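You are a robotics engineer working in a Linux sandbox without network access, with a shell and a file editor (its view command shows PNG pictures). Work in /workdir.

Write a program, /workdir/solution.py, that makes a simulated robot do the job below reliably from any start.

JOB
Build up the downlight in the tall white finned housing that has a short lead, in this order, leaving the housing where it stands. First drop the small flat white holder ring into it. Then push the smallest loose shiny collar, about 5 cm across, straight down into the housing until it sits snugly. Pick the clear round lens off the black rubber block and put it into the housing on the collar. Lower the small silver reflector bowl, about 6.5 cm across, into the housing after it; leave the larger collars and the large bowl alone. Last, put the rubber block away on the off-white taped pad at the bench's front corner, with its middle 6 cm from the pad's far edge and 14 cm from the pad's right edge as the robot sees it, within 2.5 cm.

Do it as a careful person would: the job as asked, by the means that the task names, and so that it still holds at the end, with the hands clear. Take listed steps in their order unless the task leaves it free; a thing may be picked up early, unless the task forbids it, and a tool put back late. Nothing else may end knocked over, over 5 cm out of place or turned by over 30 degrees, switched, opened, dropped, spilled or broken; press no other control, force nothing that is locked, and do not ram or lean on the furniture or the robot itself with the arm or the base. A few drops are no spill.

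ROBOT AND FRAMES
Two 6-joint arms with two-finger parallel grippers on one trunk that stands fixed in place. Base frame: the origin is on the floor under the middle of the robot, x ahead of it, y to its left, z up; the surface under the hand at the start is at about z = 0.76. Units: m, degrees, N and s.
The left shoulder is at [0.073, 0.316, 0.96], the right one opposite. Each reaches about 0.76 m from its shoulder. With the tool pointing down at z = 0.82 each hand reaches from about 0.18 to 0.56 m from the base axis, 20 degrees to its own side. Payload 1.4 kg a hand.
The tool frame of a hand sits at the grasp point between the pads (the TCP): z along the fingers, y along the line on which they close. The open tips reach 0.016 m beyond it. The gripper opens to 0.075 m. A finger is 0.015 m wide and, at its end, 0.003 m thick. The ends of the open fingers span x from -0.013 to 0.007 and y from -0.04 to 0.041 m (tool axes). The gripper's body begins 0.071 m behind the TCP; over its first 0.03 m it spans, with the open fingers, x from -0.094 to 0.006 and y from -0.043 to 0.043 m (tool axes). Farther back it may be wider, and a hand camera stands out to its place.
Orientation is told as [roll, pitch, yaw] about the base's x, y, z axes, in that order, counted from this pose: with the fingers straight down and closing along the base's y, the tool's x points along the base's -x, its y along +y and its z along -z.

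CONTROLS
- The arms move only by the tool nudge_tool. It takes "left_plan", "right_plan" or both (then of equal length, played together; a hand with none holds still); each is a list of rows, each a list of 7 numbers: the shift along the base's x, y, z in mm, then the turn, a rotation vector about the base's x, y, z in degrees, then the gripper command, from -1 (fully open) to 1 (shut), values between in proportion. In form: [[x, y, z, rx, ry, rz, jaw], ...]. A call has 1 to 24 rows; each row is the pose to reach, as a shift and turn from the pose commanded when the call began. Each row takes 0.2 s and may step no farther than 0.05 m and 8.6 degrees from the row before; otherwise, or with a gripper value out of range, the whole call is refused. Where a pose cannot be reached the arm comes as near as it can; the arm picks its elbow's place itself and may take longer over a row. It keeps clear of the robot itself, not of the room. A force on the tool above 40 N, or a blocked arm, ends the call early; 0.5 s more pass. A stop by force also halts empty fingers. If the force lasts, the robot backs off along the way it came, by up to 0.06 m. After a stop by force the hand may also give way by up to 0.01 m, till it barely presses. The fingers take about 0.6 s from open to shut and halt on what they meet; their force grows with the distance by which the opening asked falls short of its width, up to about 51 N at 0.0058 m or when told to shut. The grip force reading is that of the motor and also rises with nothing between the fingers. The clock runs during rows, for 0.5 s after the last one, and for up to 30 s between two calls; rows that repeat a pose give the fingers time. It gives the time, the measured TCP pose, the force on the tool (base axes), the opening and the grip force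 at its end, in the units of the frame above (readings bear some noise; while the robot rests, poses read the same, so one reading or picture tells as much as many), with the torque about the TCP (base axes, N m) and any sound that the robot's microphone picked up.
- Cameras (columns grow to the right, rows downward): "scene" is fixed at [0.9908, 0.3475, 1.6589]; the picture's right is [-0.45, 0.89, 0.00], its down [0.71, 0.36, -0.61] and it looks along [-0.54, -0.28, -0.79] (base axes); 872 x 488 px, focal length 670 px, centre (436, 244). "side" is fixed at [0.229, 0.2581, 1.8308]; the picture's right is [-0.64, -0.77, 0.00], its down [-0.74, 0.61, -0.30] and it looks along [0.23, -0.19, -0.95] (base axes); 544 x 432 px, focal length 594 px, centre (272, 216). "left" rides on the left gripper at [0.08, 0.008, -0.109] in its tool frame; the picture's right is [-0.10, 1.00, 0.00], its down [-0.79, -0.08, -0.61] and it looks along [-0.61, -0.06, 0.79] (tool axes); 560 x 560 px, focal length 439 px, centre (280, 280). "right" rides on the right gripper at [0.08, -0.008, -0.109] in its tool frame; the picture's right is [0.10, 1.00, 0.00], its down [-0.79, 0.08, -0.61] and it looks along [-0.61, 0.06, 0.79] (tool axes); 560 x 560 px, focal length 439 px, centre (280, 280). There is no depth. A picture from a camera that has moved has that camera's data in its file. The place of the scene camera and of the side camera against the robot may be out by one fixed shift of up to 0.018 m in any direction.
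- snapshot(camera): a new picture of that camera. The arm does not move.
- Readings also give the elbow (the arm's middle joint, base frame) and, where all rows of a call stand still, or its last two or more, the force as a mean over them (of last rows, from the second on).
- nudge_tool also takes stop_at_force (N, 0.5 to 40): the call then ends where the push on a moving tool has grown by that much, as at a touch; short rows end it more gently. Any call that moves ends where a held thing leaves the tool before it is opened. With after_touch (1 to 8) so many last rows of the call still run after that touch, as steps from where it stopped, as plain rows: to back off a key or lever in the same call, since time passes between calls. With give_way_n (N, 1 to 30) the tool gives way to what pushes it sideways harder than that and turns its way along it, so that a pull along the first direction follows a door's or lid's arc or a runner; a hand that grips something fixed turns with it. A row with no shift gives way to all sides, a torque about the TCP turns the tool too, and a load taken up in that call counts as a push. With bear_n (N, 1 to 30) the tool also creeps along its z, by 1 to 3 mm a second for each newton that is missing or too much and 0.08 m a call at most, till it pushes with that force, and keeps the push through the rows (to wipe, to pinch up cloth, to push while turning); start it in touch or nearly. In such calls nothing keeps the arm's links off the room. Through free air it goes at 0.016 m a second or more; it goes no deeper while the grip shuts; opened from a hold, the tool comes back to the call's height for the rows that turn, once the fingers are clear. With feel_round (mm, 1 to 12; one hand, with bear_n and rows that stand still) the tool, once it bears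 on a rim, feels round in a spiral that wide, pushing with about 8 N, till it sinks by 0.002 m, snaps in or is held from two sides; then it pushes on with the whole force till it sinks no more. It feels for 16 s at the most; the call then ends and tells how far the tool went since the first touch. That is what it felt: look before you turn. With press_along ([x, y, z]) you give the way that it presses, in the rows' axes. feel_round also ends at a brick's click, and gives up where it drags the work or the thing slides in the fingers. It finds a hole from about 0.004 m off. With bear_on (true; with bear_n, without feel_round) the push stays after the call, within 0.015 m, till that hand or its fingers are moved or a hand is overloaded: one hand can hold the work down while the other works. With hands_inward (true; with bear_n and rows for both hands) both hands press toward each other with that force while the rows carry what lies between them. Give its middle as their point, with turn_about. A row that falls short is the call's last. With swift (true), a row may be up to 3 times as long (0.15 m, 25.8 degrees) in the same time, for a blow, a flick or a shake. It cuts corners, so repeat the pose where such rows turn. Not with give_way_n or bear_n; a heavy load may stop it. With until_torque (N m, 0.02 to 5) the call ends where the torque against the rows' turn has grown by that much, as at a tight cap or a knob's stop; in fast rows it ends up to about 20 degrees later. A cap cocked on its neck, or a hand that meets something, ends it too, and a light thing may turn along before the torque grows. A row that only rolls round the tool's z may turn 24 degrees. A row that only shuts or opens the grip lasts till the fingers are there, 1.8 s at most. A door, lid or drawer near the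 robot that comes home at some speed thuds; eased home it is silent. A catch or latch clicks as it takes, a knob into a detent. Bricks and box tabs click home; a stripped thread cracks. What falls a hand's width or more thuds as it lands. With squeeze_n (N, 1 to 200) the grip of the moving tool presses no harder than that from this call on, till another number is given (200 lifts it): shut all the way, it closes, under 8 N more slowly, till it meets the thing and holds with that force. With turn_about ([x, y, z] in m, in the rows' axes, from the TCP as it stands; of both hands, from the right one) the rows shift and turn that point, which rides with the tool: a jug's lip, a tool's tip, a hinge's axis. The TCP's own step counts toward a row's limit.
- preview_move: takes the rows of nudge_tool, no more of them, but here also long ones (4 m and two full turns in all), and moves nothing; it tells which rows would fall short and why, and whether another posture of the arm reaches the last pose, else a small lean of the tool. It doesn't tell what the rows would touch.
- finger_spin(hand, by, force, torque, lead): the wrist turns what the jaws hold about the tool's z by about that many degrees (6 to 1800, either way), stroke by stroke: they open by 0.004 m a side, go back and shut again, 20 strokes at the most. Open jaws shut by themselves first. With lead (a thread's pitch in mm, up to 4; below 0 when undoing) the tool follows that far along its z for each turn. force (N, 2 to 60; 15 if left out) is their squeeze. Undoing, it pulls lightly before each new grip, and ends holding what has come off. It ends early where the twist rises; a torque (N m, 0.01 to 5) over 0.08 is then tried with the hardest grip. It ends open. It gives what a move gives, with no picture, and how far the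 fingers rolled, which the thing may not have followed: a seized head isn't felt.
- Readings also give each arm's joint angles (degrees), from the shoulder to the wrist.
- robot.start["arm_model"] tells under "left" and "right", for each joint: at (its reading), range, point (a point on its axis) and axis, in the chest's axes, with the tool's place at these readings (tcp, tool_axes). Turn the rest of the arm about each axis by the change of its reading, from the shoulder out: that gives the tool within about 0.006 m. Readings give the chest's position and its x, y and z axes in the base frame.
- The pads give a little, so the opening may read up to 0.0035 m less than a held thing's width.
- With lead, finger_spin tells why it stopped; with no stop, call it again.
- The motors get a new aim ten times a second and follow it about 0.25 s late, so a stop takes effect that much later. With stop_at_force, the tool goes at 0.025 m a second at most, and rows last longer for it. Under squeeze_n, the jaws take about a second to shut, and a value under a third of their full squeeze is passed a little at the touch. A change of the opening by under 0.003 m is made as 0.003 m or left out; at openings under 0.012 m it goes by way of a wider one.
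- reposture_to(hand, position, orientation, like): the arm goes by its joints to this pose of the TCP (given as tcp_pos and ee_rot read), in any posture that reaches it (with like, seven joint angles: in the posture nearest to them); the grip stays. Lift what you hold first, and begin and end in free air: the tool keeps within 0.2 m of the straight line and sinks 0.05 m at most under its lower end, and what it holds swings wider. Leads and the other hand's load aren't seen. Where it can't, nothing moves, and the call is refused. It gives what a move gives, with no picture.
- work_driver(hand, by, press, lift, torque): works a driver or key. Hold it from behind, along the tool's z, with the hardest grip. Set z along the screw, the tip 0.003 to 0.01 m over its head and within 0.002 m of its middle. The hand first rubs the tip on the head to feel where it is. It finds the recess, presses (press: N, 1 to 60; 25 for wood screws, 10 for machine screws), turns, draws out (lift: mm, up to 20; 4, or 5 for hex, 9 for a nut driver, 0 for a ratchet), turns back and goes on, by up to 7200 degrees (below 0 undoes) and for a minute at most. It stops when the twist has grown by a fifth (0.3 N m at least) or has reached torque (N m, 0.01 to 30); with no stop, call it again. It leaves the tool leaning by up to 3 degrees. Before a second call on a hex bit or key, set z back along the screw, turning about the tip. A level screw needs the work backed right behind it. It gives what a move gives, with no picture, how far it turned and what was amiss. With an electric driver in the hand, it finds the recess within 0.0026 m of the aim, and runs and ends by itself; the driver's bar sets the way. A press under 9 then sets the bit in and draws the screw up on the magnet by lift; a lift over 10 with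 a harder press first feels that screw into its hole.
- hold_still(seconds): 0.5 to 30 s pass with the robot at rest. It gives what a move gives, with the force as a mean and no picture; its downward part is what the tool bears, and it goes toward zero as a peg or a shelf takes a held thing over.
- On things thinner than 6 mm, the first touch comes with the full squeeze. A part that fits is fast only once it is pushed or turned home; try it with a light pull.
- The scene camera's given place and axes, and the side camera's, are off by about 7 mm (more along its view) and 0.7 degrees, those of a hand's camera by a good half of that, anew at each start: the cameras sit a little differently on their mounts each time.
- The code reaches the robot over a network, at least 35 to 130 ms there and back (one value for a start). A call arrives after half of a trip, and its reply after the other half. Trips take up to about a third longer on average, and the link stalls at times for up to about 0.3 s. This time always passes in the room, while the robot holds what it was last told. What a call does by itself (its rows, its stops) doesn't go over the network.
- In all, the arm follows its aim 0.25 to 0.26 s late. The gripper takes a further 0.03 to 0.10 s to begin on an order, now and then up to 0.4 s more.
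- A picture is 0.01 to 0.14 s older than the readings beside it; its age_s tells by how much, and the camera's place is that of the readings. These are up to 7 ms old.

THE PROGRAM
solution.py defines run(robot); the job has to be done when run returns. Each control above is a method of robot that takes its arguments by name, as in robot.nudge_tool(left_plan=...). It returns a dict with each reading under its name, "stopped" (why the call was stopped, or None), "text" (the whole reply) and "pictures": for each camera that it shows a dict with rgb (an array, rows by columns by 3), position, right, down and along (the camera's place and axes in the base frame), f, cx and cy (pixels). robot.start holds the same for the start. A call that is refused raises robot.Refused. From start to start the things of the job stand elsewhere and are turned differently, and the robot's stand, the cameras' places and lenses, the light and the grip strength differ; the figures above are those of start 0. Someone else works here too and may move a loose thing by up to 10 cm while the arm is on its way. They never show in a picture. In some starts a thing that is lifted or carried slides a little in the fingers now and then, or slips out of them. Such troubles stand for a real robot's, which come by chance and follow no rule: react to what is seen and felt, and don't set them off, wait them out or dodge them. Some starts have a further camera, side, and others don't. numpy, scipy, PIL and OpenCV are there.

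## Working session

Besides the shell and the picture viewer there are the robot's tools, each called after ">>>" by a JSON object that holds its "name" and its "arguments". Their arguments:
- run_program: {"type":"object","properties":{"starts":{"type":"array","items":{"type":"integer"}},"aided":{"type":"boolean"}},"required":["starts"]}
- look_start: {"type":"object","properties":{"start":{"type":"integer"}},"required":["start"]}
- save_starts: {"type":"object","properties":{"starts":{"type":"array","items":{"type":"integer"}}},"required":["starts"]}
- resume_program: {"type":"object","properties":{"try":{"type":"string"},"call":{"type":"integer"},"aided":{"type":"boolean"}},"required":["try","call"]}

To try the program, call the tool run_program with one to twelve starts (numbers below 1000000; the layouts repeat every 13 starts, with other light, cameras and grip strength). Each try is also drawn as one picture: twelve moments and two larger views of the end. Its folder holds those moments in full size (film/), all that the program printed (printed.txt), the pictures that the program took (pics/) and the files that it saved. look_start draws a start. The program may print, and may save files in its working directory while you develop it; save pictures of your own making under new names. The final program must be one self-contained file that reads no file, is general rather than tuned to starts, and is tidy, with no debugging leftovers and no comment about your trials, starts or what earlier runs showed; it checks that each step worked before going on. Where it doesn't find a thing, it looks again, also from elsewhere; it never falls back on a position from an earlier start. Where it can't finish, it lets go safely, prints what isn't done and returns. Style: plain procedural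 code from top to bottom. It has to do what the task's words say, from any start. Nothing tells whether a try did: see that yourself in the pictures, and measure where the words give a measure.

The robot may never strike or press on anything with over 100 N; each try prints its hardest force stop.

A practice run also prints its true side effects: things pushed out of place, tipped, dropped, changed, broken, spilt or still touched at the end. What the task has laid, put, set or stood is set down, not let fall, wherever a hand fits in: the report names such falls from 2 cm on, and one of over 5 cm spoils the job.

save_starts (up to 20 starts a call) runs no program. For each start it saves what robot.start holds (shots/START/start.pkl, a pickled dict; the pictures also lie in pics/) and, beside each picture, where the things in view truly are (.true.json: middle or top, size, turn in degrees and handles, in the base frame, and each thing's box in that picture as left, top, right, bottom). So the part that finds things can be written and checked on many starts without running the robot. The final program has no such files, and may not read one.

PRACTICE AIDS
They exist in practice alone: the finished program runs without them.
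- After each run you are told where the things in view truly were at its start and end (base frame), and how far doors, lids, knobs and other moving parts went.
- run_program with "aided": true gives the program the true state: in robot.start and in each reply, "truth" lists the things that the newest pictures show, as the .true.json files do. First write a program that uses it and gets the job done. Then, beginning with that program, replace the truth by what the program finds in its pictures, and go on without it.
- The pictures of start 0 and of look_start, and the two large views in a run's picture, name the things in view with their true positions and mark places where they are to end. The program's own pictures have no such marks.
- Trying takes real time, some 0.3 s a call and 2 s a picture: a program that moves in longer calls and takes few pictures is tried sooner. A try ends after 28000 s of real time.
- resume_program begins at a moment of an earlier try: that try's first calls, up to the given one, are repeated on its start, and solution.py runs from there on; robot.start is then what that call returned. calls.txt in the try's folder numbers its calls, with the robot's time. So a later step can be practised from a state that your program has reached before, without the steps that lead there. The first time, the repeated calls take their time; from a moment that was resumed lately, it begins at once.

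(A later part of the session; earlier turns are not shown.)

```bash
cd /workdir; cat dev/p1.py dev/p2.py
```

```text
"""Builds up the downlight (ring, collar, lens, reflector) and puts the rubber block away on the pad.

The fixed cameras propose where things are; the hand's camera confirms and measures them by fitting their outlines.
A thing's place is the middle of its top. The hand's place is the point between the ends of its fingers.
"""
from contextlib import suppress

import cv2
import numpy as np
from scipy.ndimage import map_coordinates, maximum_filter
from scipy.spatial.transform import Rotation

BENCH = 0.76
TRAVEL = BENCH + 0.115
UP = np.array([0.0, 0.0, 1.0])
FLAT = np.array([1.0, 1.0, 0.0])

# The arm. A rotation is counted from "fingers down, closing along y", like the robot's own readings.
TOOL_DOWN = np.diag([-1.0, 1.0, -1.0])
JOINTS = [0, 1, 3, 4, 5, 6]
TIP = np.array([-0.005, 0.0, -0.016])
TIP_TO_CAMERA = np.array([-0.075, 0.0, 0.125])
FULL_GAP = 0.075
# For each joint: degrees by which it trails its aim, degrees lost when a short move reverses, and N m per degree.
LAG = np.array([0.24, 0.9, 0.33, 0.38, 0.42, 0.28])
PLAY = np.array([0.0, 0.0, 0.0, 0.2, 0.65, 0.0])
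STIFFNESS = np.array([1.4, 1.4, 1.4, 0.175, 0.175, 0.175])
LEAST_BEND, MOST_BEND = 24.0, 150.0
REACH = 0.665
# The tilt at which the wedge of the fingers stands symmetric.
UPRIGHT = 23
# Sections through a finger, in tool axes: z, x of its sloping edge, thickness.
FINGER = np.array([(0.016, 0.001, 0.0025), (-0.006, -0.021, 0.007), (-0.024, -0.039, 0.015), (-0.052, -0.075, 0.029)])

# The things. circles: radius, height from the top, and whether the picture gets lighter outward (1), darker (-1) or either (0).
# underside: the circles that show when it lies the other way up.
# solid: heights and radii of a body that hides parts of the circles.
# looks: weighted cues for the coarse search, each on a band of some radius, height and width.
# grip: depth of the fingertips under the top, opening to go in with, opening to ask for, opening when it holds.
#   The collar and the reflector are held from inside, by spreading the fingers.
# ahead: how far outward of its middle it is gripped, which lets the leaning fingers go deeper into the housing.
# squeeze: the limit on the grip's force. loosen: the opening that lets it go inside the housing.
# seat: how far under the housing's rim the top of the part comes to lie. astray: how far off the middle it may lie there.
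# clear: how far over its seat it is centred, so that it doesn't drag the part below along.
THINGS = {
    "housing": dict(
        height=0.067, radius=0.047, circles=[(0.0461, 0.0, -1), (0.0359, 0.0, 1)],
        looks=[("edge", 0.0461, 0.0, 0.0012, -0.6), ("edge", 0.0359, 0.0, 0.0012, 0.6)]),
    "ring": dict(
        height=0.003, radius=0.019, circles=[(0.019, 0.0, -1), (0.0088, 0.0, 1)], underside=[(0.019, 0.0, -1), (0.0064, 0.0, 1)],
        looks=[("edge", 0.019, 0.0, 0.0009, -0.65), ("edge", 0.0088, 0.0, 0.0009, 0.4), ("busy", 0.03, 0.0, 0.003, -0.4)],
        grip=(0.0045, 0.052, 0.0, 0.0365), squeeze=15, loosen=0.041, seat=0.049, astray=0.007),
    "collar": dict(
        height=0.028, radius=0.0265, circles=[(0.025, -0.0134, 1), (0.0077, 0.0, 0)],
        solid=[(-0.0134, 0.019), (0.0, 0.0105)],
        looks=[("edge", 0.0245, -0.0134, 0.0009, 0.3), ("edge", 0.0077, 0.0, 0.0009, 0.3),
               ("edge", 0.0275, -0.0134, 0.0009, -0.18), ("busy", 0.016, -0.0134, 0.005, 0.68),
               ("busy", 0.038, -0.0134, 0.003, -0.36)],
        grip=(0.0075, 0.03, 0.041, 0.033), ahead=0.0015, squeeze=200, loosen=0.029, seat=0.024, clear=0.009, astray=0.003),
    "lens": dict(
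        height=0.003, radius=0.0225, circles=[(0.0211, 0.0, 1), (0.0223, -0.0004, -1), (0.0223, -0.0019, -1)],
        solid=[(-0.0004, 0.0221)],
        looks=[("edge", 0.0228, 0.0, 0.0009, -1.15), ("busy", 0.008, 0.0, 0.005, -0.25), ("busy", 0.034, 0.0, 0.003, -0.14)],
        grip=(0.004, 0.058, 0.0, 0.0435), ahead=0.0035, squeeze=15, loosen=0.047, seat=0.021),
    "reflector": dict(
        height=0.025, radius=0.035, circles=[(0.0322, -0.0219, 1), (0.0343, -0.0223, -1), (0.0213, 0.0, 0), (0.0235, 0.0, 0)],
        solid=[(-0.02, 0.0305), (-0.01, 0.0285), (0.0, 0.0225)],
        looks=[("edge", 0.0345, -0.0221, 0.0009, -0.26), ("edge", 0.0213, 0.0, 0.0009, 0.6),
               ("edge", 0.031, -0.0221, 0.0009, 0.48), ("busy", 0.046, -0.0221, 0.003, -0.14)],
        grip=(0.0115, 0.02, 0.041, 0.0298), squeeze=200, loosen=0.02, seat=0.007),
    "block": dict(
        height=0.024, radius=0.034,
        looks=[("dark", 0.008, -0.012, 0.007, 1.3), ("dark", 0.056, -0.012, 0.005, -1.3),
               ("busy", 0.06, -0.012, 0.005, -0.7)],
        grip=(0.013, 0.052, 0.0, 0.0286), squeeze=15),
}
PARTS = ["ring", "collar", "lens", "reflector"]
BLOCK = np.array([0.06, 0.03, 0.024])
# Two thin posts stand on the collar. Spread between them, the fingers are slim enough to take it down to its seat.
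POSTS_APART, POST_RADIUS = 0.0464, 0.00175
CONE_PLAY = 0.0025
MOUTH = 0.0358
# Nearer than this to the housing's axis, a thing is hard to see and to reach past the rim.
BESIDE = 0.1
PAD = np.array([0.26, 0.31])
PAD_TOP = BENCH + 0.002
FROM_PAD_EDGES = np.array([-0.06, 0.14, 0.0])

TRIES = 10
# The reflector enters the mouth with its near edge lowered by DIP degrees. Each try lowers a slightly different point of it.
DIP = 12
SWERVES = (0, 18, -18, 9, -9, 18)
SWINGS = (0, 20, -20, 40, -40, 65, -65, 90, -90)
PUSHES = (5, 11, 17)
WORK_AREA = np.array([0.2, -0.42]), np.array([0.8, 0.7])
# Where the hand looks next when a thing isn't found: bearing from its shoulder toward the other arm, and distance.
OUTLOOKS = [None, (-15, 0.5), (15, 0.55), (35, 0.55), (30, 0.38), (-5, 0.38), (-40, 0.45), (0, 0.66), (25, 0.66)]


# ---------------------------------------------------------------- geometry

def turn(vector):
    return cv2.Rodrigues(np.radians(np.array(vector, float)))[0]


def turn_between(a, b):
    return Rotation.from_matrix(b @ a.T).as_rotvec(degrees=True)


def turn_onto(a, b):
    """The shortest turn from one direction to another."""
    axis = np.cross(a, b)
    return axis / (np.linalg.norm(axis) + 1e-12) * np.degrees(np.arctan2(np.linalg.norm(axis), a @ b))


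def attitude(yaw, tilt):
    """The hand turned by yaw, its fingers pointing outward by tilt."""
    return turn([0, 0, yaw]) @ turn([0, -tilt, 0])


def slant(rotation):
    """The way up the middle of the fingers' wedge, for each metre of height."""
    wedge = rotation @ attitude(0, -UPRIGHT) @ UP
    return wedge / wedge[2]


def level_distance(a, b):
    return float(np.hypot(a[0] - b[0], a[1] - b[1]))


def clipped(vector, length):
    return vector * min(1.0, length / (np.linalg.norm(vector) + 1e-9))


def ring_of(count):
    angles = np.arange(count) * 2 * np.pi / count
    return np.stack([np.cos(angles), np.sin(angles), 0 * angles], 1)


def box(*sides):
    return np.stack(np.meshgrid(*sides), -1).reshape(-1, 3)


def finger_corners(sections, gap, side):
    return np.array([(x, side * (gap / 2 + y), z) for z, sloping, thick in sections
                     for x in (sloping, 0.007) for y in (0, thick)])


def hand_points(gap, rotation):
    """Points on the fingers, the gripper's body and the camera, measured from the fingertips."""
    depths = np.arange(0.016, -0.052, -0.001)
    sections = np.stack([np.interp(-depths, -FINGER[:, 0], column) for column in FINGER.T], 1)
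    body = box(np.linspace(-0.094, 0.01, 6), np.linspace(-0.075, 0.075, 9), [-0.068])
    camera = box(np.linspace(0.055, 0.11, 4), np.linspace(-0.035, 0.035, 5), [-0.093, -0.125])
    points = np.vstack([finger_corners(sections, gap, -1), finger_corners(sections, gap, 1), body, camera])
    return (points @ TOOL_DOWN - TIP) @ rotation.T


def room_beside(points, name, top):
    """How far the points keep from the side or the top of a standing thing."""
    return np.maximum(np.hypot(*(points - top).T[:2]) - THINGS[name]["radius"], points[:, 2] - top[2] - 0.008).min()


# ---------------------------------------------------------------- the arms

def new_arm(robot, side):
    """lean: how the hand truly stands against its reading. mount: where its camera truly sits."""
    arm = dict(robot=robot, side=side, model=robot.start["arm_model"][side], reply=robot.start,
               chest=np.array(robot.start["chest position"]), lean=np.eye(3), mount=np.zeros(3), calibrated=False,
               lag=np.array([LAG, LAG]), way=np.zeros(6), most_bend=MOST_BEND, load=None)
    view, (position, rotation) = as_view(robot.start["pictures"][side]), read_pose(arm)
    arm.update(shoulder=arm["chest"] + arm["model"]["point"][0], aim=joint_angles(arm),
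               camera=(view["axes"] @ (position - view["position"]), view["axes"] @ rotation))
    return arm


def reading(arm, name):
    return np.array(arm["reply"][arm["side"] + "_" + name], float)


def read_pose(arm):
    return reading(arm, "tcp_pos"), Rotation.from_euler("xyz", reading(arm, "ee_rot"), degrees=True).as_matrix()


def tip_pose(arm):
    position, rotation = read_pose(arm)
    rotation = arm["lean"] @ rotation
    return position + rotation @ TIP, rotation


def bearing(arm, point):
    return np.degrees(np.arctan2(point[1] - arm["shoulder"][1], point[0] - arm["shoulder"][0]))


def forward(arm, angles):
    """The TCP's position and rotation at these joint angles, and the Jacobian."""
    model = arm["model"]
    rotation, shift, axes, points = np.eye(3), arm["chest"], [], []
    for angle, j in zip(angles, JOINTS):
        axis, point = np.array(model["axis"][j]) / np.linalg.norm(model["axis"][j]), np.array(model["point"][j])
        axes.append(rotation @ axis)
        points.append(rotation @ point + shift)
        rotation = rotation @ turn(axis * (angle - model["at"][j]))
        shift = points[-1] - rotation @ point
    position = rotation @ model["tcp"] + shift
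    jacobian = np.vstack([np.cross(axes, position - np.array(points)).T, np.array(axes).T])
    return position, rotation @ np.array(model["tool_axes"]).T @ TOOL_DOWN, jacobian


def least_bend(arm, tip):
    """The elbow is kept from straightening. A hand that leans inward reaches farther than it reads, and needs more bend."""
    inward = arm["lean"] @ UP @ turn([0, 0, bearing(arm, tip)])[:, 0]
    return 2 * np.degrees(np.arccos(np.cos(np.radians(LEAST_BEND / 2)) - 0.5 * max(inward, 0)))


def inverse(arm, tip, rotation):
    """The joint angles that come nearest to a pose of the fingertips, and whether they reach it."""
    position, rotation = tip - rotation @ TIP, arm["lean"].T @ rotation
    limits = np.array(arm["model"]["range"])[JOINTS] + [2.0, -2.0]
    limits[2] = least_bend(arm, tip), arm["most_bend"]
    angles = np.array([bearing(arm, tip) * (1 if arm["side"] == "right" else -1), 40, 70, 50, 90, 0])
    for _ in range(30):
        at, facing, jacobian = forward(arm, angles)
        error = np.r_[position - at, 0.05 * np.radians(turn_between(facing, rotation))]
        jacobian[3:] *= 0.05
        free = np.ones(6, bool)
        for _ in range(2):
            step = np.zeros(6)
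            step[free] = np.degrees(np.linalg.lstsq(jacobian[:, free], error, rcond=1e-4)[0])
            free &= ~((angles <= limits[:, 0]) & (step < 0) | (angles >= limits[:, 1]) & (step > 0))
        if np.abs(step).max() < 0.002:
            break
        angles = np.clip(angles + step * min(1.0, 25 / np.abs(step).max()), *limits.T)
    return angles, np.linalg.norm(error) < 5e-5


def joint_angles(arm):
    """The joint readings, refined by the finer reading of the pose."""
    rounded = reading(arm, "joint angles")[JOINTS]
    at, facing, jacobian = forward(arm, rounded)
    position, rotation = read_pose(arm)
    error = np.r_[(position - at) / 1e-4, np.radians(turn_between(facing, rotation)) / 6e-4]
    jacobian = np.radians(jacobian) / np.repeat([1e-4, 6e-4], 3)[:, None]
    return rounded + np.linalg.solve(jacobian.T @ jacobian + np.eye(6) / 0.04 ** 2, jacobian.T @ error)


def drive(arm, aim):
    """Sets the joints' aims. A move that is stopped, by a knock or by a thing slipping out, raises RuntimeError."""
    position, rotation, _ = forward(arm, aim)
    try:
        arm["reply"] = arm["robot"].reposture_to(
            hand=arm["side"], position=position.tolist(), like=np.insert(aim, 2, 0.0).tolist(),
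            orientation=Rotation.from_matrix(rotation).as_euler("xyz", degrees=True).tolist())
    except arm["robot"].Refused:
        if aim[2] > 135:
            # The folded arm comes too near to the robot itself.
            arm["most_bend"] = aim[2] - 4
        raise
    arm["aim"] = joint_angles(arm) if arm["reply"]["stopped"] else aim
    if arm["reply"]["stopped"]:
        raise RuntimeError(arm["reply"]["stopped"])


def shift_joints(arm, change, fine=False):
    """Turns the joints, aiming each beyond its goal by the lag that its friction has shown so far.

    In a fine move the wrist's joints, which follow closely, just have their aims shifted.
    """
    angles = joint_angles(arm)
    way = np.sign(change) * (np.abs(change) > 0.03)
    entry = (way > 0).astype(int), np.arange(6)
    scale = np.array([1, level_distance(forward(arm, angles + change)[0], arm["shoulder"]) / 0.5, 1, 1, 1, 1])
    aim = np.where(fine & (PLAY > 0), arm["aim"] + change + PLAY * (way - arm["way"]) / 2,
                   angles + change + way * arm["lag"][entry] * scale)
    drive(arm, np.where(way == 0, arm["aim"], aim))
    shown = (arm["aim"] - joint_angles(arm)) * way / scale
    moved = ((joint_angles(arm) - angles) * way > 0.3) & (shown < LAG + 0.55)
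    arm["lag"][entry] += 0.25 * moved * (np.maximum(shown, 0) - arm["lag"][entry])
    arm["way"] = np.where(way == 0, arm["way"], way)


def move(arm, tip, rotation):
    shift_joints(arm, inverse(arm, tip, rotation)[0] - joint_angles(arm))


def relax(arm):
    """Takes off any push by aiming the joints at where they are."""
    drive(arm, joint_angles(arm))
    arm["way"] = np.zeros(6)


def levers(arm):
    """How far the fingertips go for a radian of each joint."""
    position, _, jacobian = forward(arm, joint_angles(arm))
    return jacobian[:3] + np.cross(jacobian[3:].T, tip_pose(arm)[0] - position).T


def trim(arm, miss):
    """A short move by the wrist alone. The shoulder joins in only where the height is to change."""
    lever, joints, change = levers(arm), [3, 4, 1] if miss[2] else [3, 4], np.zeros(6)
    change[joints] = np.linalg.solve(lever[:len(joints), joints], miss[:len(joints)])
    change *= np.abs(change) * np.linalg.norm(lever, axis=0) > 0.0004
    height = tip_pose(arm)[0][2]
    shift_joints(arm, np.degrees(change), fine=True)
    if miss[2] > 0.002 and tip_pose(arm)[0][2] - height < 0.3 * miss[2]:
        arm["lag"][0, 1] += 0.2


def settle(arm, tip, within, tries=4):
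    """Trims the fingertips' place. Returns how far they stay above it, as they do when something bears them."""
    for _ in range(tries):
        miss = tip - tip_pose(arm)[0]
        miss[2] *= abs(miss[2]) > 0.002
        if np.linalg.norm(miss) < within:
            break
        trim(arm, miss)
    return tip_pose(arm)[0][2] - tip[2]


def touch_down(arm, lowest):
    """Goes down in short steps till the hand is borne or has reached the lowest height, and takes the push off."""
    stalls = 0
    while stalls < 2 and tip_pose(arm)[0][2] > lowest:
        height = tip_pose(arm)[0][2]
        trim(arm, -(0.003 + 0.0015 * stalls) * UP)
        stalls = stalls + 1 if height - tip_pose(arm)[0][2] < 0.001 else 0
    if stalls:
        relax(arm)


def push_down(arm, force):
    """Aims the soft joints so that their torques add up to a push straight down at the fingertips."""
    torques = -force * levers(arm)[2]
    drive(arm, joint_angles(arm) + torques / STIFFNESS + np.sign(torques) * np.minimum(LAG, np.abs(torques)))


def rise(arm, height=TRAVEL):
    tip, rotation = tip_pose(arm)
    if tip[2] < height - 0.008:
        move(arm, tip * FLAT + height * UP, rotation)


def travel(arm, tip, rotation, height=TRAVEL):
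    """Goes to a pose by way of a height that clears everything on the way."""
    rise(arm, height)
    start, facing = tip_pose(arm)
    end, swing = tip * FLAT + max(tip[2], height) * UP, turn_between(facing, rotation)
    legs = int(max(np.linalg.norm(end - start) / (0.08 if arm["load"] else 0.16), np.linalg.norm(swing) / 60)) + 1
    for share in np.arange(1, legs) / legs:
        angles, reached = inverse(arm, start + share * (end - start), turn(share * swing) @ facing)
        if reached or arm["load"]:
            with suppress(arm["robot"].Refused):
                shift_joints(arm, angles - joint_angles(arm))
    move(arm, end, rotation)
    if tip[2] < height:
        move(arm, tip, rotation)


def rest(arm, shoulder):
    """Folds the arm up over its shoulder, clear of the work and of the cameras' view of it."""
    rise(arm, TRAVEL + 0.03)
    start, end = joint_angles(arm), np.array([shoulder, -28, 100, 85, 90, 0])
    for share in (0.5, 1.0):
        with suppress(arm["robot"].Refused):
            drive(arm, start + share * (end - start))


def set_gap(arm, gap, **options):
    jaw = float(np.clip(1 - 2 * gap / FULL_GAP, -1, 1))
    arm["reply"] = arm["robot"].nudge_tool(**{arm["side"] + "_plan": [[0] * 6 + [jaw]] * 4}, **options)


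def least_tilt(arm, point, least=UPRIGHT):
    """How far the fingers must point outward to work at a point."""
    yaw = bearing(arm, point)
    beyond = point + turn([0, 0, yaw]) @ [0.004, 0, 0.04]
    for tilt in range(least, 48, 2):
        angles, reached = inverse(arm, beyond, attitude(yaw, tilt))
        if reached or angles[2] > 120:
            return tilt
    return 48


def look_at(arm, point, into=False):
    """Brings a point into the hand camera's view, beside any load; into rolls the camera round to look down a bore."""
    roll, sight = (108, [0.001, 0.067, -0.073]) if into else (0, [0.03, -0.085, -0.11] if arm["load"] else [0.03, 0.0, -0.15])
    for tilt in range(12 if into else 0, 50, 3):
        rotation = attitude(bearing(arm, point), tilt) @ turn([0, 0, roll])
        angles, reached = inverse(arm, point - rotation @ sight, rotation)
        if reached and (into or angles[2] > 55):
            break
    travel(arm, point - rotation @ sight, rotation)
```

```bash
cd /workdir; cat dev/p3.py
```

```text
# ---------------------------------------------------------------- pictures

def as_view(picture):
    grey = cv2.GaussianBlur(np.asarray(picture["rgb"], np.float32).mean(2), (0, 0), 0.8)
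    return dict(grey=grey, slopes=np.gradient(grey)[::-1], free=np.ones(grey.shape, np.uint8), f=picture["f"],
                centre=np.array([picture["cx"], picture["cy"]]) - 0.5, position=np.array(picture["position"], float),
                axes=np.array([picture["right"], picture["down"], picture["along"]], float))


def project(view, points):
    local = (points - view["position"]) @ view["axes"].T
    return view["centre"] + view["f"] * local[..., :2] / np.maximum(local[..., 2:], 1e-3)


def sample(image, pixels):
    return map_coordinates(image, [pixels[..., 1], pixels[..., 0]], order=1, mode="constant")


def cover(view, points, margin=5):
    """Marks the part of the picture that the hull of the points takes up as hidden."""
    hull = cv2.convexHull(np.clip(project(view, points), -3000, 3000).astype(np.int32))
    cv2.fillConvexPoly(view["free"], hull, 0)
    cv2.polylines(view["free"], [hull], True, 0, 2 * margin)


def hide(view, name, top):
    """Returns the view without what the thing takes up in it."""
    view, thing = dict(view, free=view["free"].copy()), THINGS[name]
    cover(view, np.vstack([top + (thing["radius"] + 0.0015) * ring_of(16) - drop * UP for drop in (0, thing["height"])]), 2)
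    return view


def hand_view(arm):
    """A picture from the hand, with the camera's pose corrected and the gripper masked."""
    view = as_view(arm["robot"].snapshot(camera=arm["side"])["pictures"][arm["side"]])
    position, rotation = view["position"] + view["axes"].T @ arm["camera"][0], view["axes"].T @ arm["camera"][1]
    tool = arm["lean"] @ rotation @ TOOL_DOWN
    view["position"] = position + arm["lean"] @ (view["position"] - position) + tool @ arm["mount"]
    view["axes"] = view["axes"] @ arm["lean"].T
    view.update(tcp=position, tool=tool, gap=float(reading(arm, "finger_gap")))
    for side in (-1, 1):
        for k in range(len(FINGER) - 1):
            cover(view, position + finger_corners(FINGER[k:k + 2], view["gap"], side) @ tool.T)
    cover(view, position + box([-0.094, 0.007], [-0.07, 0.07], [-0.052, -0.1]) @ tool.T)
    return view


def normals(view, points, tangents, outward):
    pixels = project(view, points)
    along = project(view, points + 1e-4 * tangents) - pixels
    across = np.stack([along[:, 1], -along[:, 0]], 1) / (np.linalg.norm(along, axis=1)[:, None] + 1e-12)
    side = np.sum(across * (project(view, points + 1e-4 * outward) - pixels), 1)
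    return pixels, across * np.sign(side)[:, None]


def nearest_edges(view, pixels, across, polarity, reach):
    """Looks along each normal for the nearest edge that runs the right way. Returns the edges and their strength."""
    offsets = np.arange(-reach - 0.25, reach + 0.3, 0.25)
    places = pixels[:, None] + offsets[:, None] * across[:, None]
    x, y = (sample(slope, places) for slope in view["slopes"])
    slope, skew = x * across[:, :1] + y * across[:, 1:], np.abs(x * across[:, 1:] - y * across[:, :1])
    slope = np.where(polarity[:, None] == 0, np.abs(slope), slope * polarity[:, None])
    before, peak, after = slope[:, :-2], slope[:, 1:-1], slope[:, 2:]
    strength = peak * (peak >= before) * (peak > after) * (skew[:, 1:-1] < 0.4 * peak)
    best = np.arange(len(pixels)), np.argmax(np.sqrt(np.clip(strength, 0, 12)) * np.exp(-(offsets[1:-1] / reach) ** 2), 1)
    fine = 0.5 * (before - after)[best] / np.minimum((before - 2 * peak + after)[best], -1e-6)
    return pixels + (offsets[1:-1][best[1]] + 0.25 * np.clip(fine, -1, 1))[:, None] * across, strength[best]


def fit_edges(view, outline, guess, spread, reaches, slack=1.0):
    """Fits outline(values) -> (points, tangents, outward, polarity, visible) to the picture's edges.

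    The rows of spread are the likely errors of the guess.
    Returns the values and the share of the visible outline that lies on an edge.
    """
    values, used = np.array(guess, float), np.zeros(len(spread))
    for reach in reaches:
        points, tangents, outward, polarity, visible = outline(values)
        pixels, across = normals(view, points, tangents, outward)
        seen = visible & (sample(view["free"], pixels) > 0)
        edges, strength = nearest_edges(view, pixels, across, polarity, reach)
        weight, scale = seen * np.clip(strength / 4 - 0.25, 0, 1), max(0.35, reach / 5)
        slopes = np.array([np.sum((project(view, outline(values + 0.01 * step)[0]) - pixels) * across, 1)
                           for step in spread]).T / 0.01
        miss, change = np.sum((pixels - edges) * across, 1), np.zeros(len(spread))
        for _ in range(5):
            robust = weight / (1 + ((miss + slopes @ change) / scale) ** 2) / (3 * scale) ** 2
            change = np.linalg.solve(slopes.T @ (slopes * robust[:, None]) + np.eye(len(spread)),
                                     -slopes.T @ (robust * miss) - used)
        values, used = values + change @ spread, used + change
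    good = seen & (strength > 2) & (np.abs(miss + slopes @ change) < slack)
    return values, good.sum() / max(seen.sum(), 0.4 * visible.sum(), 1)


def best_fit(view, outline, starts, shifts, spread):
    """Tries each start of an outline at every shift, and fits the few that match the picture's edges best."""
    x, y = view["slopes"]
    steep = np.hypot(x, y) + 1e-3
    strong, disc = np.clip(steep / 3 - 0.33, 0, 1) * view["free"], cv2.getStructuringElement(cv2.MORPH_ELLIPSE, (5, 5))
    facing = np.array([cv2.dilate(strong * np.clip(((x * a + y * b) / steep - 0.87) / 0.1, 0, 1), disc)
                       for a, b, _ in ring_of(16).tolist()])
    matches = []
    for start in starts:
        points, tangents, outward, polarity, visible = outline(start)
        keep = np.flatnonzero(visible)[::2]
        across = normals(view, points, tangents, outward)[1][keep] * np.where(polarity[keep] < 0, -1, 1)[:, None]
        way = np.round(np.arctan2(across[:, 1], across[:, 0]) * 8 / np.pi).astype(int) % 16
        pixels = np.clip(np.round(project(view, points[keep] + shifts[:, None])), 0, np.array(x.shape[::-1]) - 1).astype(int)
        scores = np.maximum(*(facing[k, pixels[..., 1], pixels[..., 0]]
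                              for k in (way, (way + 8 * (polarity[keep] == 0)) % 16))).mean(1)
        matches += [(scores[k], np.r_[start[:3] + shifts[k], start[3:]]) for k in np.argsort(-scores)[:3]]
    starts = [start for _, start in sorted(matches, key=lambda match: -match[0])[:8]] + starts[:1]
    return max((fit_edges(view, outline, start, spread, (5, 4, 3, 2, 2)) for start in starts), key=lambda fit: fit[1])


def calibrate_mount(arm, view):
    """Finds where the hand's camera sits from the outline of the open fingers."""
    rows = []
    for side in (-1, 1):
        corners = np.array([(-0.019, 0, -0.004), (0.001, 0, 0.016), (0.007, 0, 0.016), (0.007, 0.0025, 0.016),
                            (0.007, 0.0066, -0.004)])
        corners = (corners + [0, view["gap"] / 2, 0]) * [1, side, 1]
        outward = [(0, -side, 0), (0, -side, 0), (0, 0, 1), (0, side, 0)]
        for a, b, out, count in zip(corners, corners[1:], outward, (14, 4, 4, 14)):
            rows += [(a + (b - a) * (k + 0.5) / count, (b - a) / np.linalg.norm(b - a), out) for k in range(count)]
    points, tangents, outward = (np.array(column) @ view["tool"].T for column in zip(*rows))
    ones = np.ones(len(points))

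    def outline(shift):
        return view["tcp"] + points + shift, tangents, outward, ones, ones > 0

    view = dict(view, free=np.ones_like(view["free"]))
    side = np.arange(-12, 13) * 0.001
    shift, quality = best_fit(view, outline, [np.zeros(3)], box(side, side, side[::3]) @ view["axes"], 0.01 * np.eye(3))
    if quality > 0.6:
        arm["mount"] = arm["mount"] - view["tool"].T @ shift
    return quality > 0.6


def round_outline(view, thing, circles):
    """The circles of a round thing as a function of (place, tilt about x and y, unused yaw)."""
    spokes = ring_of(72)
    local = np.vstack([radius * spokes + height * UP for radius, height, _ in circles])
    outward = np.vstack([spokes] * len(circles))
    tangents = np.cross(UP, outward)
    polarity = np.repeat([circle[2] for circle in circles], len(spokes))

    def outline(values):
        rotation = turn([values[3], values[4], 0])
        points = values[:3] + local @ rotation.T
        rays, visible = (view["position"] - points) @ rotation, np.ones(len(local), bool)
        for height, radius in thing.get("solid", []):
            passing = local + rays * ((height - local[:, 2]) / rays[:, 2])[:, None]
            visible &= (height <= local[:, 2]) | (np.hypot(*passing.T[:2]) > radius + 0.001)
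        return points, tangents @ rotation.T, outward @ rotation.T, polarity, visible

    return outline


def block_outline(view):
    """The silhouette of the block as a function of (place, tilt about x and y, yaw)."""
    rows = []
    for along, first, second in (np.roll(np.eye(3), k, 0) for k in range(3)):
        for a, b in ((first, second), (first, -second), (-first, second), (-first, -second)):
            rows += [((a + b + share * along) * (BLOCK - 0.001) / 2 - BLOCK * UP / 2, along, a, b)
                     for share in np.linspace(-0.85, 0.85, int(along @ BLOCK / 0.0025))]
    columns = [np.array(column) for column in zip(*rows)]

    def outline(values):
        rotation = turn([values[3], values[4], 0]) @ turn([0, 0, values[5]])
        local, tangents, a, b = (column @ rotation.T for column in columns)
        rays = view["position"] - values[:3] - local
        return values[:3] + local, tangents, a + b, np.ones(len(a)), np.sum(rays * a, 1) * np.sum(rays * b, 1) < 0

    return outline


def outlines_of(view, name):
    if name == "block":
        return [block_outline(view)]
    thing = THINGS[name]
    return [round_outline(view, thing, thing[face]) for face in ("circles", "underside") if face in thing]


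def best_of(fits):
    """The best fit of a thing: its place, its tilt, its yaw and how much of its outline fits."""
    values, quality = max(fits, key=lambda fit: fit[1])
    return dict(top=values[:3], tilt=np.r_[values[3:5], 0], yaw=values[5], quality=quality)


def measure_standing(view, name, guess, span, depth=0.016, tilt=3.0):
    """Fits a thing that stands about level, within span of a guess across the line of sight and depth in height."""
    distance = np.linalg.norm(guess - view["position"])
    sight, pitch = (guess - view["position"]) / distance, 3.5 * distance / view["f"]
    steep = min(sight[2], -0.3)
    side, along = (np.arange(-round(extent / step), round(extent / step) + 1) * step
                   for extent, step in ((span, pitch), (-depth / steep, 0.008)))
    level = view["axes"][:2] - np.outer(view["axes"][:2, 2] / steep, sight)
    shifts = box(side, side, along) @ np.vstack([level, sight])
    starts = [np.r_[guess, 0, 0, yaw] for yaw in (range(-90, 90, 6) if name == "block" else [0])]
    spread = np.diag([0.02, 0.02, max(depth, 0.0003), tilt, tilt, 10])
    return best_of(best_fit(view, outline, starts, shifts, spread) for outline in outlines_of(view, name))


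def posts_yaw(view, collar):
    """The yaw at which the fingers close along the line of the collar's posts. None if their tops and sides don't show."""
    spokes, drops, scores = ring_of(12), np.outer(np.arange(0.0015, 0.009, 0.001), UP), []
    nudges = box([-1, 0, 1], [-1, 0, 1], [0])[:, None, :2]
    for yaw in range(0, 360, 2):
        top = collar + turn([0, 0, yaw]) @ [0, POSTS_APART / 2, 0]
        flank = np.cross(UP, top - view["position"]) / level_distance(top, view["position"])
        outward = np.vstack([spokes, [flank] * len(drops), [-flank] * len(drops)])
        points = top + POST_RADIUS * outward - np.vstack([0 * spokes, drops, drops])
        pixels, across = normals(view, points, np.vstack([np.cross(UP, spokes), drops, drops]), outward)
        x, y = (sample(slope, pixels + nudges) for slope in view["slopes"])
        facing = (x * across[:, 0] + y * across[:, 1]) / np.maximum(np.hypot(x, y), 3)
        # The tops are lighter than what lies round them.
        facing[:, :len(spokes)] = np.minimum(facing[:, :len(spokes)], 0)
        scores.append((facing ** 4).mean(1).max())
    both = np.reshape(scores, (2, -1)).mean(0)
    return 2.0 * both.argmax() if both.max() > 0.5 else None


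def measure_inside(view, housing, name):
    """Fits a part on its seat, as seen through the housing's mouth. Returns how far off the middle it lies, or None."""
    upright, mouth = turn(housing["tilt"]), np.zeros_like(view["free"])
    cv2.fillConvexPoly(mouth, project(view, housing["top"] + MOUTH * ring_of(36) @ upright.T).astype(np.int32), 1)
    view, seat = dict(view, free=view["free"] & mouth), housing["top"] - THINGS[name]["seat"] * upright @ UP
    if name == "reflector":
        # Its outline is much like the lens's, but its light side covers the dark gap round the collar.
        part = measure_standing(view, name, seat, 0.005, depth=0.001, tilt=2.0)
        bands = (project(view, housing["top"] - 0.02 * UP + radius * ring_of(72)) for radius in (0.027, 0.0335))
        inner, outer = (np.median(sample(view["grey"], band)[sample(view["free"], band) > 0]) for band in bands)
        there = inner > outer
    else:
        part = measure_standing(view, name, seat, 0.016 if name == "ring" else 0.012, depth=0.004)
        there = part["quality"] > (0.7 if name == "lens" else 0.45)
    if there and name == "collar":
        # The bare ring has edges that pass for the collar's.
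        ring = housing["top"] - THINGS["ring"]["seat"] * upright @ UP
        there = measure_standing(view, "ring", ring, 0.016, depth=0.004)["quality"] < 0.66
    return upright.T @ (part["top"] - seat) * FLAT if there else None


def measure_held(view, name, guess, axis, enough):
    """Fits a thing in the fingers. Unless enough of it fits as before, it has shifted with the pads or slid down them."""
    closing, outlines = view["tool"][:, 1], outlines_of(view, name)
    before = np.r_[guess, turn_onto(UP, axis)[:2], np.degrees(np.arctan2(-closing[0], closing[1]))]
    still = np.diag([1e-4, 1e-4, 1e-4, 0.2, 0.2, 3])
    found = best_of((before, fit_edges(view, outline, before, still, (2, 2), 1.5)[1]) for outline in outlines)
    if found["quality"] > enough:
        return found
    # Too little of the flat parts shows to tell their distance from the camera, so they keep their place outward.
    ways, spread = np.array([closing, UP, np.cross(closing, UP)]), np.diag([0.002, 0.002, 0.002, 1.5, 1.5, 3.0])
    spread[:3, :3] = ways * [[0.002], [0.002], [0.00015 if name in ("ring", "lens") else 0.002]]
    shifts = box(np.arange(-3, 4), np.arange(-6, 4), [0]) @ ways * 0.001
    return best_of(best_fit(view, outline, [before], shifts, spread) for outline in outlines)


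def top_view(view, image, low, size, height, cell):
    """The picture as seen from straight above, for things at the given height."""
    x, y = np.mgrid[:size[0], :size[1]] * cell
    pixels = project(view, np.stack([x + low[0], y + low[1], np.full(x.shape, height)], -1)).astype(np.float32)
    return cv2.remap(image, pixels[..., 0], pixels[..., 1], cv2.INTER_LINEAR)


def search(view, name, top, low, high, cell=0.0015):
    """Places between two corners where the picture looks like the thing, as (score, place), the best first."""
    size, layers, total = tuple(int(n) for n in (np.subtract(high, low) / cell)), {}, 0
    fineness = cell * view["f"] / (view["position"][2] - top)
    grey = cv2.GaussianBlur(view["grey"], (0, 0), max(0.1, 0.3 * fineness))
    for cue, radius, height, width, weight in THINGS[name]["looks"]:
        if height not in layers:
            light = cv2.GaussianBlur(np.log(top_view(view, grey, low, size, top + height, cell) + 15), (0, 0), 0.6)
            free = cv2.erode(top_view(view, view["free"], low, size, top + height, cell), np.ones((5, 5)))
            dark = np.minimum((cv2.morphologyEx(light, cv2.MORPH_CLOSE, np.ones((47, 47))) - light) / 0.4, 1)
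            layers[height] = dark, np.array(np.gradient(light)), free.astype(np.float32)
        dark, slopes, free = layers[height]
        half = int((radius + 3 * width) / cell) + 2
        spokes = np.mgrid[-half:half + 1, -half:half + 1].astype(np.float32)
        length = np.maximum(np.hypot(*spokes), 1e-3)
        band = np.exp(-0.5 * ((length * cell - radius) / width) ** 2)
        band /= band.sum()
        steep = np.hypot(*slopes)
        pairs = dict(edge=zip(slopes / np.maximum(steep, 0.05), band * spokes / length),
                     busy=[(np.minimum(steep / 0.08, 1), band)], dark=[(dark, band)])[cue]
        share = cv2.filter2D(free, -1, band, borderType=cv2.BORDER_CONSTANT)
        value = sum(cv2.filter2D(image * free, -1, kernel, borderType=cv2.BORDER_CONSTANT) for image, kernel in pairs)
        total = total + np.where(share > 0.35, weight * value / np.maximum(share, 0.7 if cue == "edge" else 0.1), -9)
    peaks = np.argwhere((total == maximum_filter(total, 25)) & (total > 0.45))
    return sorted(((float(total[tuple(peak)]), np.r_[low + peak * cell, top]) for peak in peaks), key=lambda p: -p[0])


def pad_goal(view):
    """Where the block belongs as this picture has it, from the pad's far and right edges; None if they don't show."""
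    low, size, cell = np.array([0.05, -0.65]), (190, 250), 0.004
    free = top_view(view, view["free"], low, size, PAD_TOP, cell).astype(np.float32)
    light = np.log(top_view(view, view["grey"], low, size, PAD_TOP, cell) + 15)
    light = np.clip(light - np.median(light[free > 0]), -0.1, 0.5) * free
    grid, matches = np.moveaxis(np.mgrid[-60:61, -60:61] * cell, 0, -1), []
    for yaw in range(-30, 31, 5):
        beyond = (np.abs(grid @ turn([0, 0, yaw])[:2, :2]) - PAD / 2).max(-1)
        inner, outer = (beyond < 0) & (beyond > -0.04), (beyond > 0) & (beyond < 0.03)
        score = cv2.filter2D(light, -1, (inner / inner.sum() - outer / outer.sum()).astype(np.float32))
        matches.append((score.max(), *(low + cell * np.array(np.unravel_index(score.argmax(), size))), yaw))
    score, *guess = max(matches)
    shares = np.linspace(-0.9, 0.9, 50)[:, None]
    outward = np.repeat([[1.0, 0, 0], [0, -1.0, 0], [0, 1.0, 0]], len(shares), 0)
    tangents = np.cross(UP, outward)
    unit = outward + np.vstack([shares] * 3) * tangents

    def outline(values):
        rotation = turn([0, 0, values[2]])
        points = np.r_[values[:2], PAD_TOP] + unit * np.r_[PAD[0], values[3], 0] / 2 @ rotation.T
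        return points, tangents @ rotation.T, outward @ rotation.T, -np.ones(len(unit)), np.ones(len(unit), bool)

    values, quality = fit_edges(view, outline, np.r_[guess, PAD[1]], np.diag([0.02, 0.02, 5, 0.015]), (8, 6, 4, 3, 2), 1.5)
    if score < 0.12 or quality < 0.45:
        return None
    return np.r_[values[:2], PAD_TOP] + turn([0, 0, values[2]]) @ ([PAD[0] / 2, -values[3] / 2, 0] + FROM_PAD_EDGES)
```

```bash
cd /workdir; sed -n 1,340p dev/p4.py
```

```text
# ---------------------------------------------------------------- finding things

def fixed_views(site):
    """New pictures from the fixed cameras, shifted to agree with what the hand has measured."""
    views = {}
    for camera, shift in site["shifts"].items():
        views[camera] = as_view(site["robot"].snapshot(camera=camera)["pictures"][camera])
        views[camera]["position"] += shift
    return views


def levels(name):
    """The heights at which the top of a loose thing can be."""
    top = BENCH + THINGS[name]["height"]
    return [top + BLOCK[2], top] if name == "lens" else [top]


def sightings(view, name, low, high):
    """Places between two corners where a loose thing seems to stand, as (score, place), the best first."""
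    hits = [hit for top in levels(name) for hit in search(view, name, top, low, high)]
    if name == "block":
        # Much else is as dark as the block, so its outline has to decide.
        depth, tilt = (0.016, 1.5) if "tcp" in view else (0.0, 0.01)
        fits = [measure_standing(view, name, place, 0.015, depth, tilt) for _, place in hits[:8]]
        hits = [(fit["quality"], fit["top"]) for fit in fits if fit["quality"] > 0.55]
    return sorted(hits, key=lambda hit: -hit[0])


def survey(site, views):
    """Lists where each thing still on the bench may be, the likeliest place first, and notes the clear cases."""
    places, taken = {}, []
    for name in site["loose"]:
        hits = [hit for view in views for hit in sightings(view, name, *WORK_AREA)]
        places[name] = []
        for score, place in sorted(hits, key=lambda hit: -hit[0]):
            near = min(level_distance(place, site[side]["shoulder"]) for side in site["hands"][name]) < REACH
            if near and all(level_distance(place, other) > 0.035 for other in places[name] + taken):
                if score > 0.8 and not places[name]:
                    taken.append(place)
                    if name not in site["places"] or level_distance(place, site["places"][name]) > 0.025:
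                        site["places"][name] = place
                places[name].append(place)
    return places


def confirm(arm, view, name, guess, span, enough, level=True):
    """Measures a standing thing from the hand. As it stands level, its seeming tilt tells how the hand leans."""
    found = measure_standing(view, name, guess, span, tilt=4.0 if level else 1.5)
    if name == "collar":
        found["yaw"] = posts_yaw(view, found["top"])
    correction = turn(-found["tilt"])
    found["top"] = view["tcp"] + correction @ (found["top"] - view["tcp"])
    # A larger thing of the same shape fits too, but seems to float above the bench.
    floating = min(abs(found["top"][2] - top) for top in levels(name)) / np.linalg.norm(found["top"] - view["position"])
    if found["quality"] < enough or floating > 0.17:
        return None
    if level:
        arm["lean"] = correction @ arm["lean"]
    return found


def bench_view(arm):
    """The hand's picture without what it holds."""
    view = hand_view(arm)
    if not arm["calibrated"] and view["gap"] > 0.05 and not arm["load"]:
        arm["calibrated"] = calibrate_mount(arm, view)
        view = hand_view(arm) if arm["calibrated"] else view
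    return hide(view, arm["load"]["name"], load_top(arm)) if arm["load"] else view


def locate(arm, site, name):
    """Finds a thing on the bench, moving the hand to one outlook after another till it shows. None if it doesn't."""
    for outlook in OUTLOOKS:
        if outlook:
            with suppress(arm["robot"].Refused):
                look_at(arm, arm["shoulder"] * FLAT + turn([0, 0, outlook[0] * arm["inward"]]) @ [outlook[1], 0, BENCH + 0.1])
        views = list(fixed_views(site).values()) + ([bench_view(arm)] if outlook else [])
        for place in survey(site, views)[name][:2]:
            if level_distance(place, arm["shoulder"]) > REACH:
                continue
            away = (place - site["places"].get("housing", place)) * FLAT
            with suppress(arm["robot"].Refused):
                look_at(arm, place + away if np.linalg.norm(away) < BESIDE else place)
            view = bench_view(arm)
            hits = sightings(view, name, np.maximum(place[:2] - 0.17, WORK_AREA[0]), place[:2] + 0.17)
            for guess, span in [(near, 0.006) for _, near in hits[:2]] + [(place, 0.035)]:
                found = confirm(arm, view, name, guess, span, 0.75 if name == "block" else 0.62, level=name == "housing")
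                if found:
                    site["places"][name] = found["top"]
                    return found
    return None


def register(site, housing):
    """Shifts the fixed cameras so that they see the housing where the hand has measured it."""
    for camera, view in fixed_views(site).items():
        hits = search(view, "housing", levels("housing")[0], housing[:2] - 0.11, housing[:2] + 0.11)
        if hits and level_distance(hits[0][1], housing) < 0.05:
            site["shifts"][camera] = site["shifts"][camera] + (housing - hits[0][1]) * FLAT


# ---------------------------------------------------------------- picking up and setting down

def grip_attitude(arm, site, name, top, yaw, tilt, swings, gap, lean=(0, 0, 0)):
    """The attitude nearest to the wished one that the arm reaches and that keeps the hand and its sight off other things."""
    tip, options = top - THINGS[name]["grip"][0] * UP, []
    others = [other for other in site["loose"] if other != name and other in site["places"]]
    for swing in swings:
        for change in (0, -6, 6, -12, 12, 18):
            rotation = turn(lean) @ attitude(yaw + swing, tilt + change)
            camera = rotation @ TIP_TO_CAMERA
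            points = np.vstack([tip + hand_points(gap, rotation), np.linspace(top, top + camera + 0.011 * UP, 20)])
            room = min([room_beside(points, other, site["places"][other]) for other in others] + [camera[2] - 0.03])
            options.append((abs(swing) / 30 + abs(change) / 4 + max(0, 0.012 - room) * 800, rotation))
    for _, rotation in sorted(options, key=lambda option: option[0]):
        if inverse(arm, top + 0.036 * UP, rotation)[1] and inverse(arm, tip, rotation)[1]:
            return rotation
    raise RuntimeError(f"the {name} is out of reach")


def holds(arm, name):
    return abs(reading(arm, "finger_gap") - THINGS[name]["grip"][3]) < 0.0027


def load_top(arm):
    tip, rotation = tip_pose(arm)
    return tip + rotation @ arm["load"]["offset"]


def see_load(arm, view, enough=0.4):
    """Measures how the held thing sits in the fingers: its top and its axis, both in the hand's frame."""
    load, (tip, rotation) = arm["load"], tip_pose(arm)
    if not holds(arm, load["name"]):
        raise RuntimeError(f"the {load['name']} is no longer in the fingers")
    found = measure_held(view, load["name"], load_top(arm), rotation @ load["axis"], enough)
    if found["quality"] < 0.3:
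        raise RuntimeError(f"the {load['name']} sits badly in the fingers")
    if load["name"] == "ring":
        # Taken off the bench, it sits at the very ends of the fingers. If it seems higher, it is farther along the sight.
        sight = found["top"] - view["position"]
        found["top"] = found["top"] + sight * min(0.0, tip[2] + 0.004 - found["top"][2]) / sight[2]
    load.update(offset=rotation.T @ (found["top"] - tip), axis=rotation.T @ turn(found["tilt"]) @ UP)


def see_below(arm, name, top, allowed):
    """Measures a thing that is expected right under the hand."""
    found = confirm(arm, bench_view(arm), name, top, 0.025, 0.56 if name == "block" else 0.62)
    if not found or level_distance(found["top"], top) > allowed or not arm["calibrated"]:
        raise RuntimeError(f"the {name} is not to be seen under the hand")
    return found


def hover_over(arm, site, name, top, rotation):
    """Brings the fingertips over a thing and measures it. Beside the housing, the hand also looks before it passes the rim."""
    if level_distance(top, site["places"]["housing"]) > BESIDE:
        travel(arm, top + 0.036 * UP, rotation)
    else:
        travel(arm, top + 0.08 * slant(rotation), rotation)
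        top = see_below(arm, name, top, 0.025)["top"]
        move(arm, top + 0.036 * slant(rotation), rotation)
    return see_below(arm, name, top, 0.025)


def lies_flat(site, top):
    """Whether a thing's top is about as low as the bench."""
    return top[2] < site["places"]["housing"][2] - THINGS["housing"]["height"] + 0.015


def draw_clear(arm, site, name, top):
    """Drags a flat part away from the housing with the shut fingertips, which lean in under the rim."""
    distance = level_distance(top, site["places"]["housing"])
    away, yaw = (top - site["places"]["housing"]) * FLAT / distance, bearing(arm, top)
    rotation = grip_attitude(arm, site, name, top, yaw, least_tilt(arm, top), SWINGS, 0.0, 20 * np.cross(UP, away))
    set_gap(arm, 0.0)
    top = hover_over(arm, site, name, top, rotation)["top"]
    move(arm, top + 0.011 * slant(rotation), rotation)
    top = see_below(arm, name, top, 0.012)["top"]
    settle(arm, top + 0.004 * UP, 0.0015)
    touch_down(arm, top[2] - 0.012)
    # What lies beyond the housing is also drawn nearer, to stay within reach.
    outward = turn([0, 0, yaw])[:, 0]
    way = away - 0.8 * max(away @ outward, 0) * outward
    move(arm, tip_pose(arm)[0] + clipped(way * (BESIDE + 0.04 - distance) / (way @ away), 0.075) - 0.003 * UP, rotation)
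    rise(arm)
    set_gap(arm, FULL_GAP)


def take(arm, site, name, found, tilt):
    """Picks a thing up, looking at it anew at each stage of the way down, and checks that it came along."""
    depth, entry, grip, held = THINGS[name]["grip"]
    top, yaw, swings = found["top"], bearing(arm, found["top"]), SWINGS
    tilt = max(tilt, least_tilt(arm, top))
    on_block = name == "lens" and not lies_flat(site, top)
    set_gap(arm, max(entry, 0.052))
    if on_block:
        found = measure_standing(hide(bench_view(arm), "lens", top), "block", top - 0.003 * UP, 0.016, 0.004, 1.0)
    if name == "collar":
        found = hover_over(arm, site, name, top, grip_attitude(arm, site, name, top, yaw, tilt, swings, entry))
        top = found["top"]
        if found["yaw"] is None:
            raise RuntimeError("the collar's posts are not to be seen")
    if on_block or name in ("collar", "block"):
        yaw, swings = yaw + (found["yaw"] - yaw + 90) % 180 - 90, (0,) if name == "collar" else (0, 12, -12)
    rotation = grip_attitude(arm, site, name, top, yaw, tilt, swings, entry)
    ahead = THINGS[name].get("ahead", 0.0) * np.cross(rotation[:, 1], UP)
    top = hover_over(arm, site, name, top, rotation)["top"]
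    if entry < 0.052:
        set_gap(arm, entry)
    for height in (0.011, -depth):
        if height < 0:
            top = see_below(arm, name, top, 0.012)["top"]
        tip = top + ahead + height * slant(rotation)
        move(arm, tip, rotation)
        settle(arm, tip, 0.002, tries=3)
    set_gap(arm, grip, squeeze_n=THINGS[name]["squeeze"])
    for _ in range(3):
        # The reflector is held from inside. The fingers taper, so their opening tells if they are deep enough to hold it firmly.
        shallow = reading(arm, "finger_gap") - held
        if name == "reflector" and 0.0015 < abs(shallow) < 0.007:
            tip = tip * FLAT + (tip_pose(arm)[0][2] - shallow) * UP
            set_gap(arm, entry)
            trim(arm, tip - tip_pose(arm)[0])
            set_gap(arm, grip)
    if not holds(arm, name):
        set_gap(arm, entry)
        raise RuntimeError(f"the fingers missed the {name}")
    tip, facing = tip_pose(arm)
    arm["load"] = dict(name=name, offset=facing.T @ (top - tip), axis=facing.T @ UP, origin=top, rotation=facing, tilt=tilt)
    # It comes out from under the housing's rim as it rises.
    away = (top - site["places"]["housing"]) * FLAT
    overlap = max(0.0, THINGS["housing"]["radius"] + THINGS[name]["radius"] + 0.012 - np.linalg.norm(away))
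    move(arm, tip + 0.02 * UP + clipped(away, overlap), rotation)
    see_load(arm, hand_view(arm), enough=1.0)


def release(arm, gap):
    """Lets the load go. Fingers that jam against a wall close again and, if they still hold it, open a little higher."""
    held = reading(arm, "finger_gap")
    for _ in range(4):
        set_gap(arm, gap)
        if reading(arm, "finger_gap") < min(gap - 0.0008, held + 0.006):
            set_gap(arm, held - 0.004)
        if abs(reading(arm, "finger_gap") - held) > 0.002:
            arm["load"] = None
            return
        trim(arm, 0.003 * UP)
    raise RuntimeError(f"the fingers would not let go of the {arm['load']['name']}")


def set_down(arm, top, rotation):
    load = arm["load"]
    travel(arm, top + 0.04 * UP - rotation @ load["offset"], rotation)
    see_load(arm, hand_view(arm))
    tip = top - rotation @ load["offset"]
    move(arm, tip + 0.015 * UP, rotation)
    settle(arm, tip + 0.015 * UP, 0.002, tries=2)
    touch_down(arm, tip[2] - 0.03)
    release(arm, THINGS[load["name"]]["grip"][1])
    rise(arm)


def let_go(arm):
    """Frees the hand after a mishap: what it still holds goes back to where it was taken from."""
    load = arm["load"]
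    for _ in range(8):
        # Fingers that have lost their load take a while to shut.
        gap = reading(arm, "finger_gap")
        arm["reply"] = arm["robot"].hold_still(seconds=1.0)
        if abs(reading(arm, "finger_gap") - gap) < 0.0006:
            break
    try:
        if load and abs(reading(arm, "finger_gap") - THINGS[load["name"]]["grip"][2]) > 0.0015:
            tip = load["origin"] - load["rotation"] @ load["offset"]
            if level_distance(tip, tip_pose(arm)[0]) > 0.012 or tip_pose(arm)[0][2] > tip[2] + 0.05:
                travel(arm, tip + 0.04 * UP, load["rotation"])
            touch_down(arm, tip[2] + 0.002)
            release(arm, THINGS[load["name"]]["grip"][1])
    except (RuntimeError, arm["robot"].Refused) as trouble:
        print("while setting it back:", trouble)
    arm["load"] = None
    for _ in range(3):
        with suppress(RuntimeError, arm["robot"].Refused):
            rise(arm)
            set_gap(arm, FULL_GAP)
            return


# ---------------------------------------------------------------- the housing

def depth_that_fits(gap, rotation, aside, room):
    """How far under the rim the fingertips can go, aside of its middle, while the widening fingers keep some room."""
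    points = hand_points(gap, rotation) + aside * FLAT
    radii = np.hypot(*points.T[:2])
    return points[(radii > MOUTH - room) & (radii < THINGS["housing"]["radius"] + 0.008), 2].min()


def waist(arm):
    """Where the held part is widest: the middle of its lowest circle."""
    load = arm["load"]
    return load_top(arm) + min(height for _, height, _ in THINGS[load["name"]]["circles"]) * tip_pose(arm)[1] @ load["axis"]


def see_rim(arm, site, view, span):
    """Measures the housing's rim anew. Returns whether it showed."""
    found = confirm(arm, view, "housing", site["places"]["housing"], span, 0.5)
    if found:
        site["places"]["housing"] = found["top"]
    return bool(found)


def skim(arm, rim, tip, rotation):
    """Carries a flat part low, and lifts it only beside the housing: after a longer fall it could roll away."""
    start, facing = tip_pose(arm)
    low, swing, stop = max(start[2], rim[2] - 0.024), turn_between(facing, rotation), None
    for share in np.linspace(0, 1, 50):
        place, turned = (start + share * (tip - start)) * FLAT + low * UP, turn(share * swing) @ facing
        if room_beside(place + hand_points(reading(arm, "finger_gap"), turned), "housing", rim) < 0.02:
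            break
        stop = place, turned
    if stop and level_distance(stop[0], start) > 0.02:
        travel(arm, *stop, height=low)
    travel(arm, tip + 0.004 * UP, rotation, height=tip[2] + 0.004)


def line_up(arm, site, aside, within, dip=0):
    """Brings the held part just over the housing's mouth: centred but for aside, and level but for a dip away from aside."""
    load, rotation = arm["load"], None
    height, dipped = THINGS[load["name"]]["height"], turn(dip * np.cross(aside, UP) / (np.linalg.norm(aside) + 1e-9))
    hover = height + THINGS[load["name"]]["radius"] * np.radians(dip) + 0.006
    for _ in range(12):
        if rotation is None:
            rim = site["places"]["housing"]
            rotation = usual = dipped @ attitude(bearing(arm, rim), least_tilt(arm, rim, load["tilt"] + dip) - dip)
            over = rim + (hover + 0.01) * UP - rotation @ load["offset"]
            if height < 0.01:
                skim(arm, rim, over, rotation)
            else:
                travel(arm, over, rotation)
        view = hand_view(arm)
        see_load(arm, view)
```

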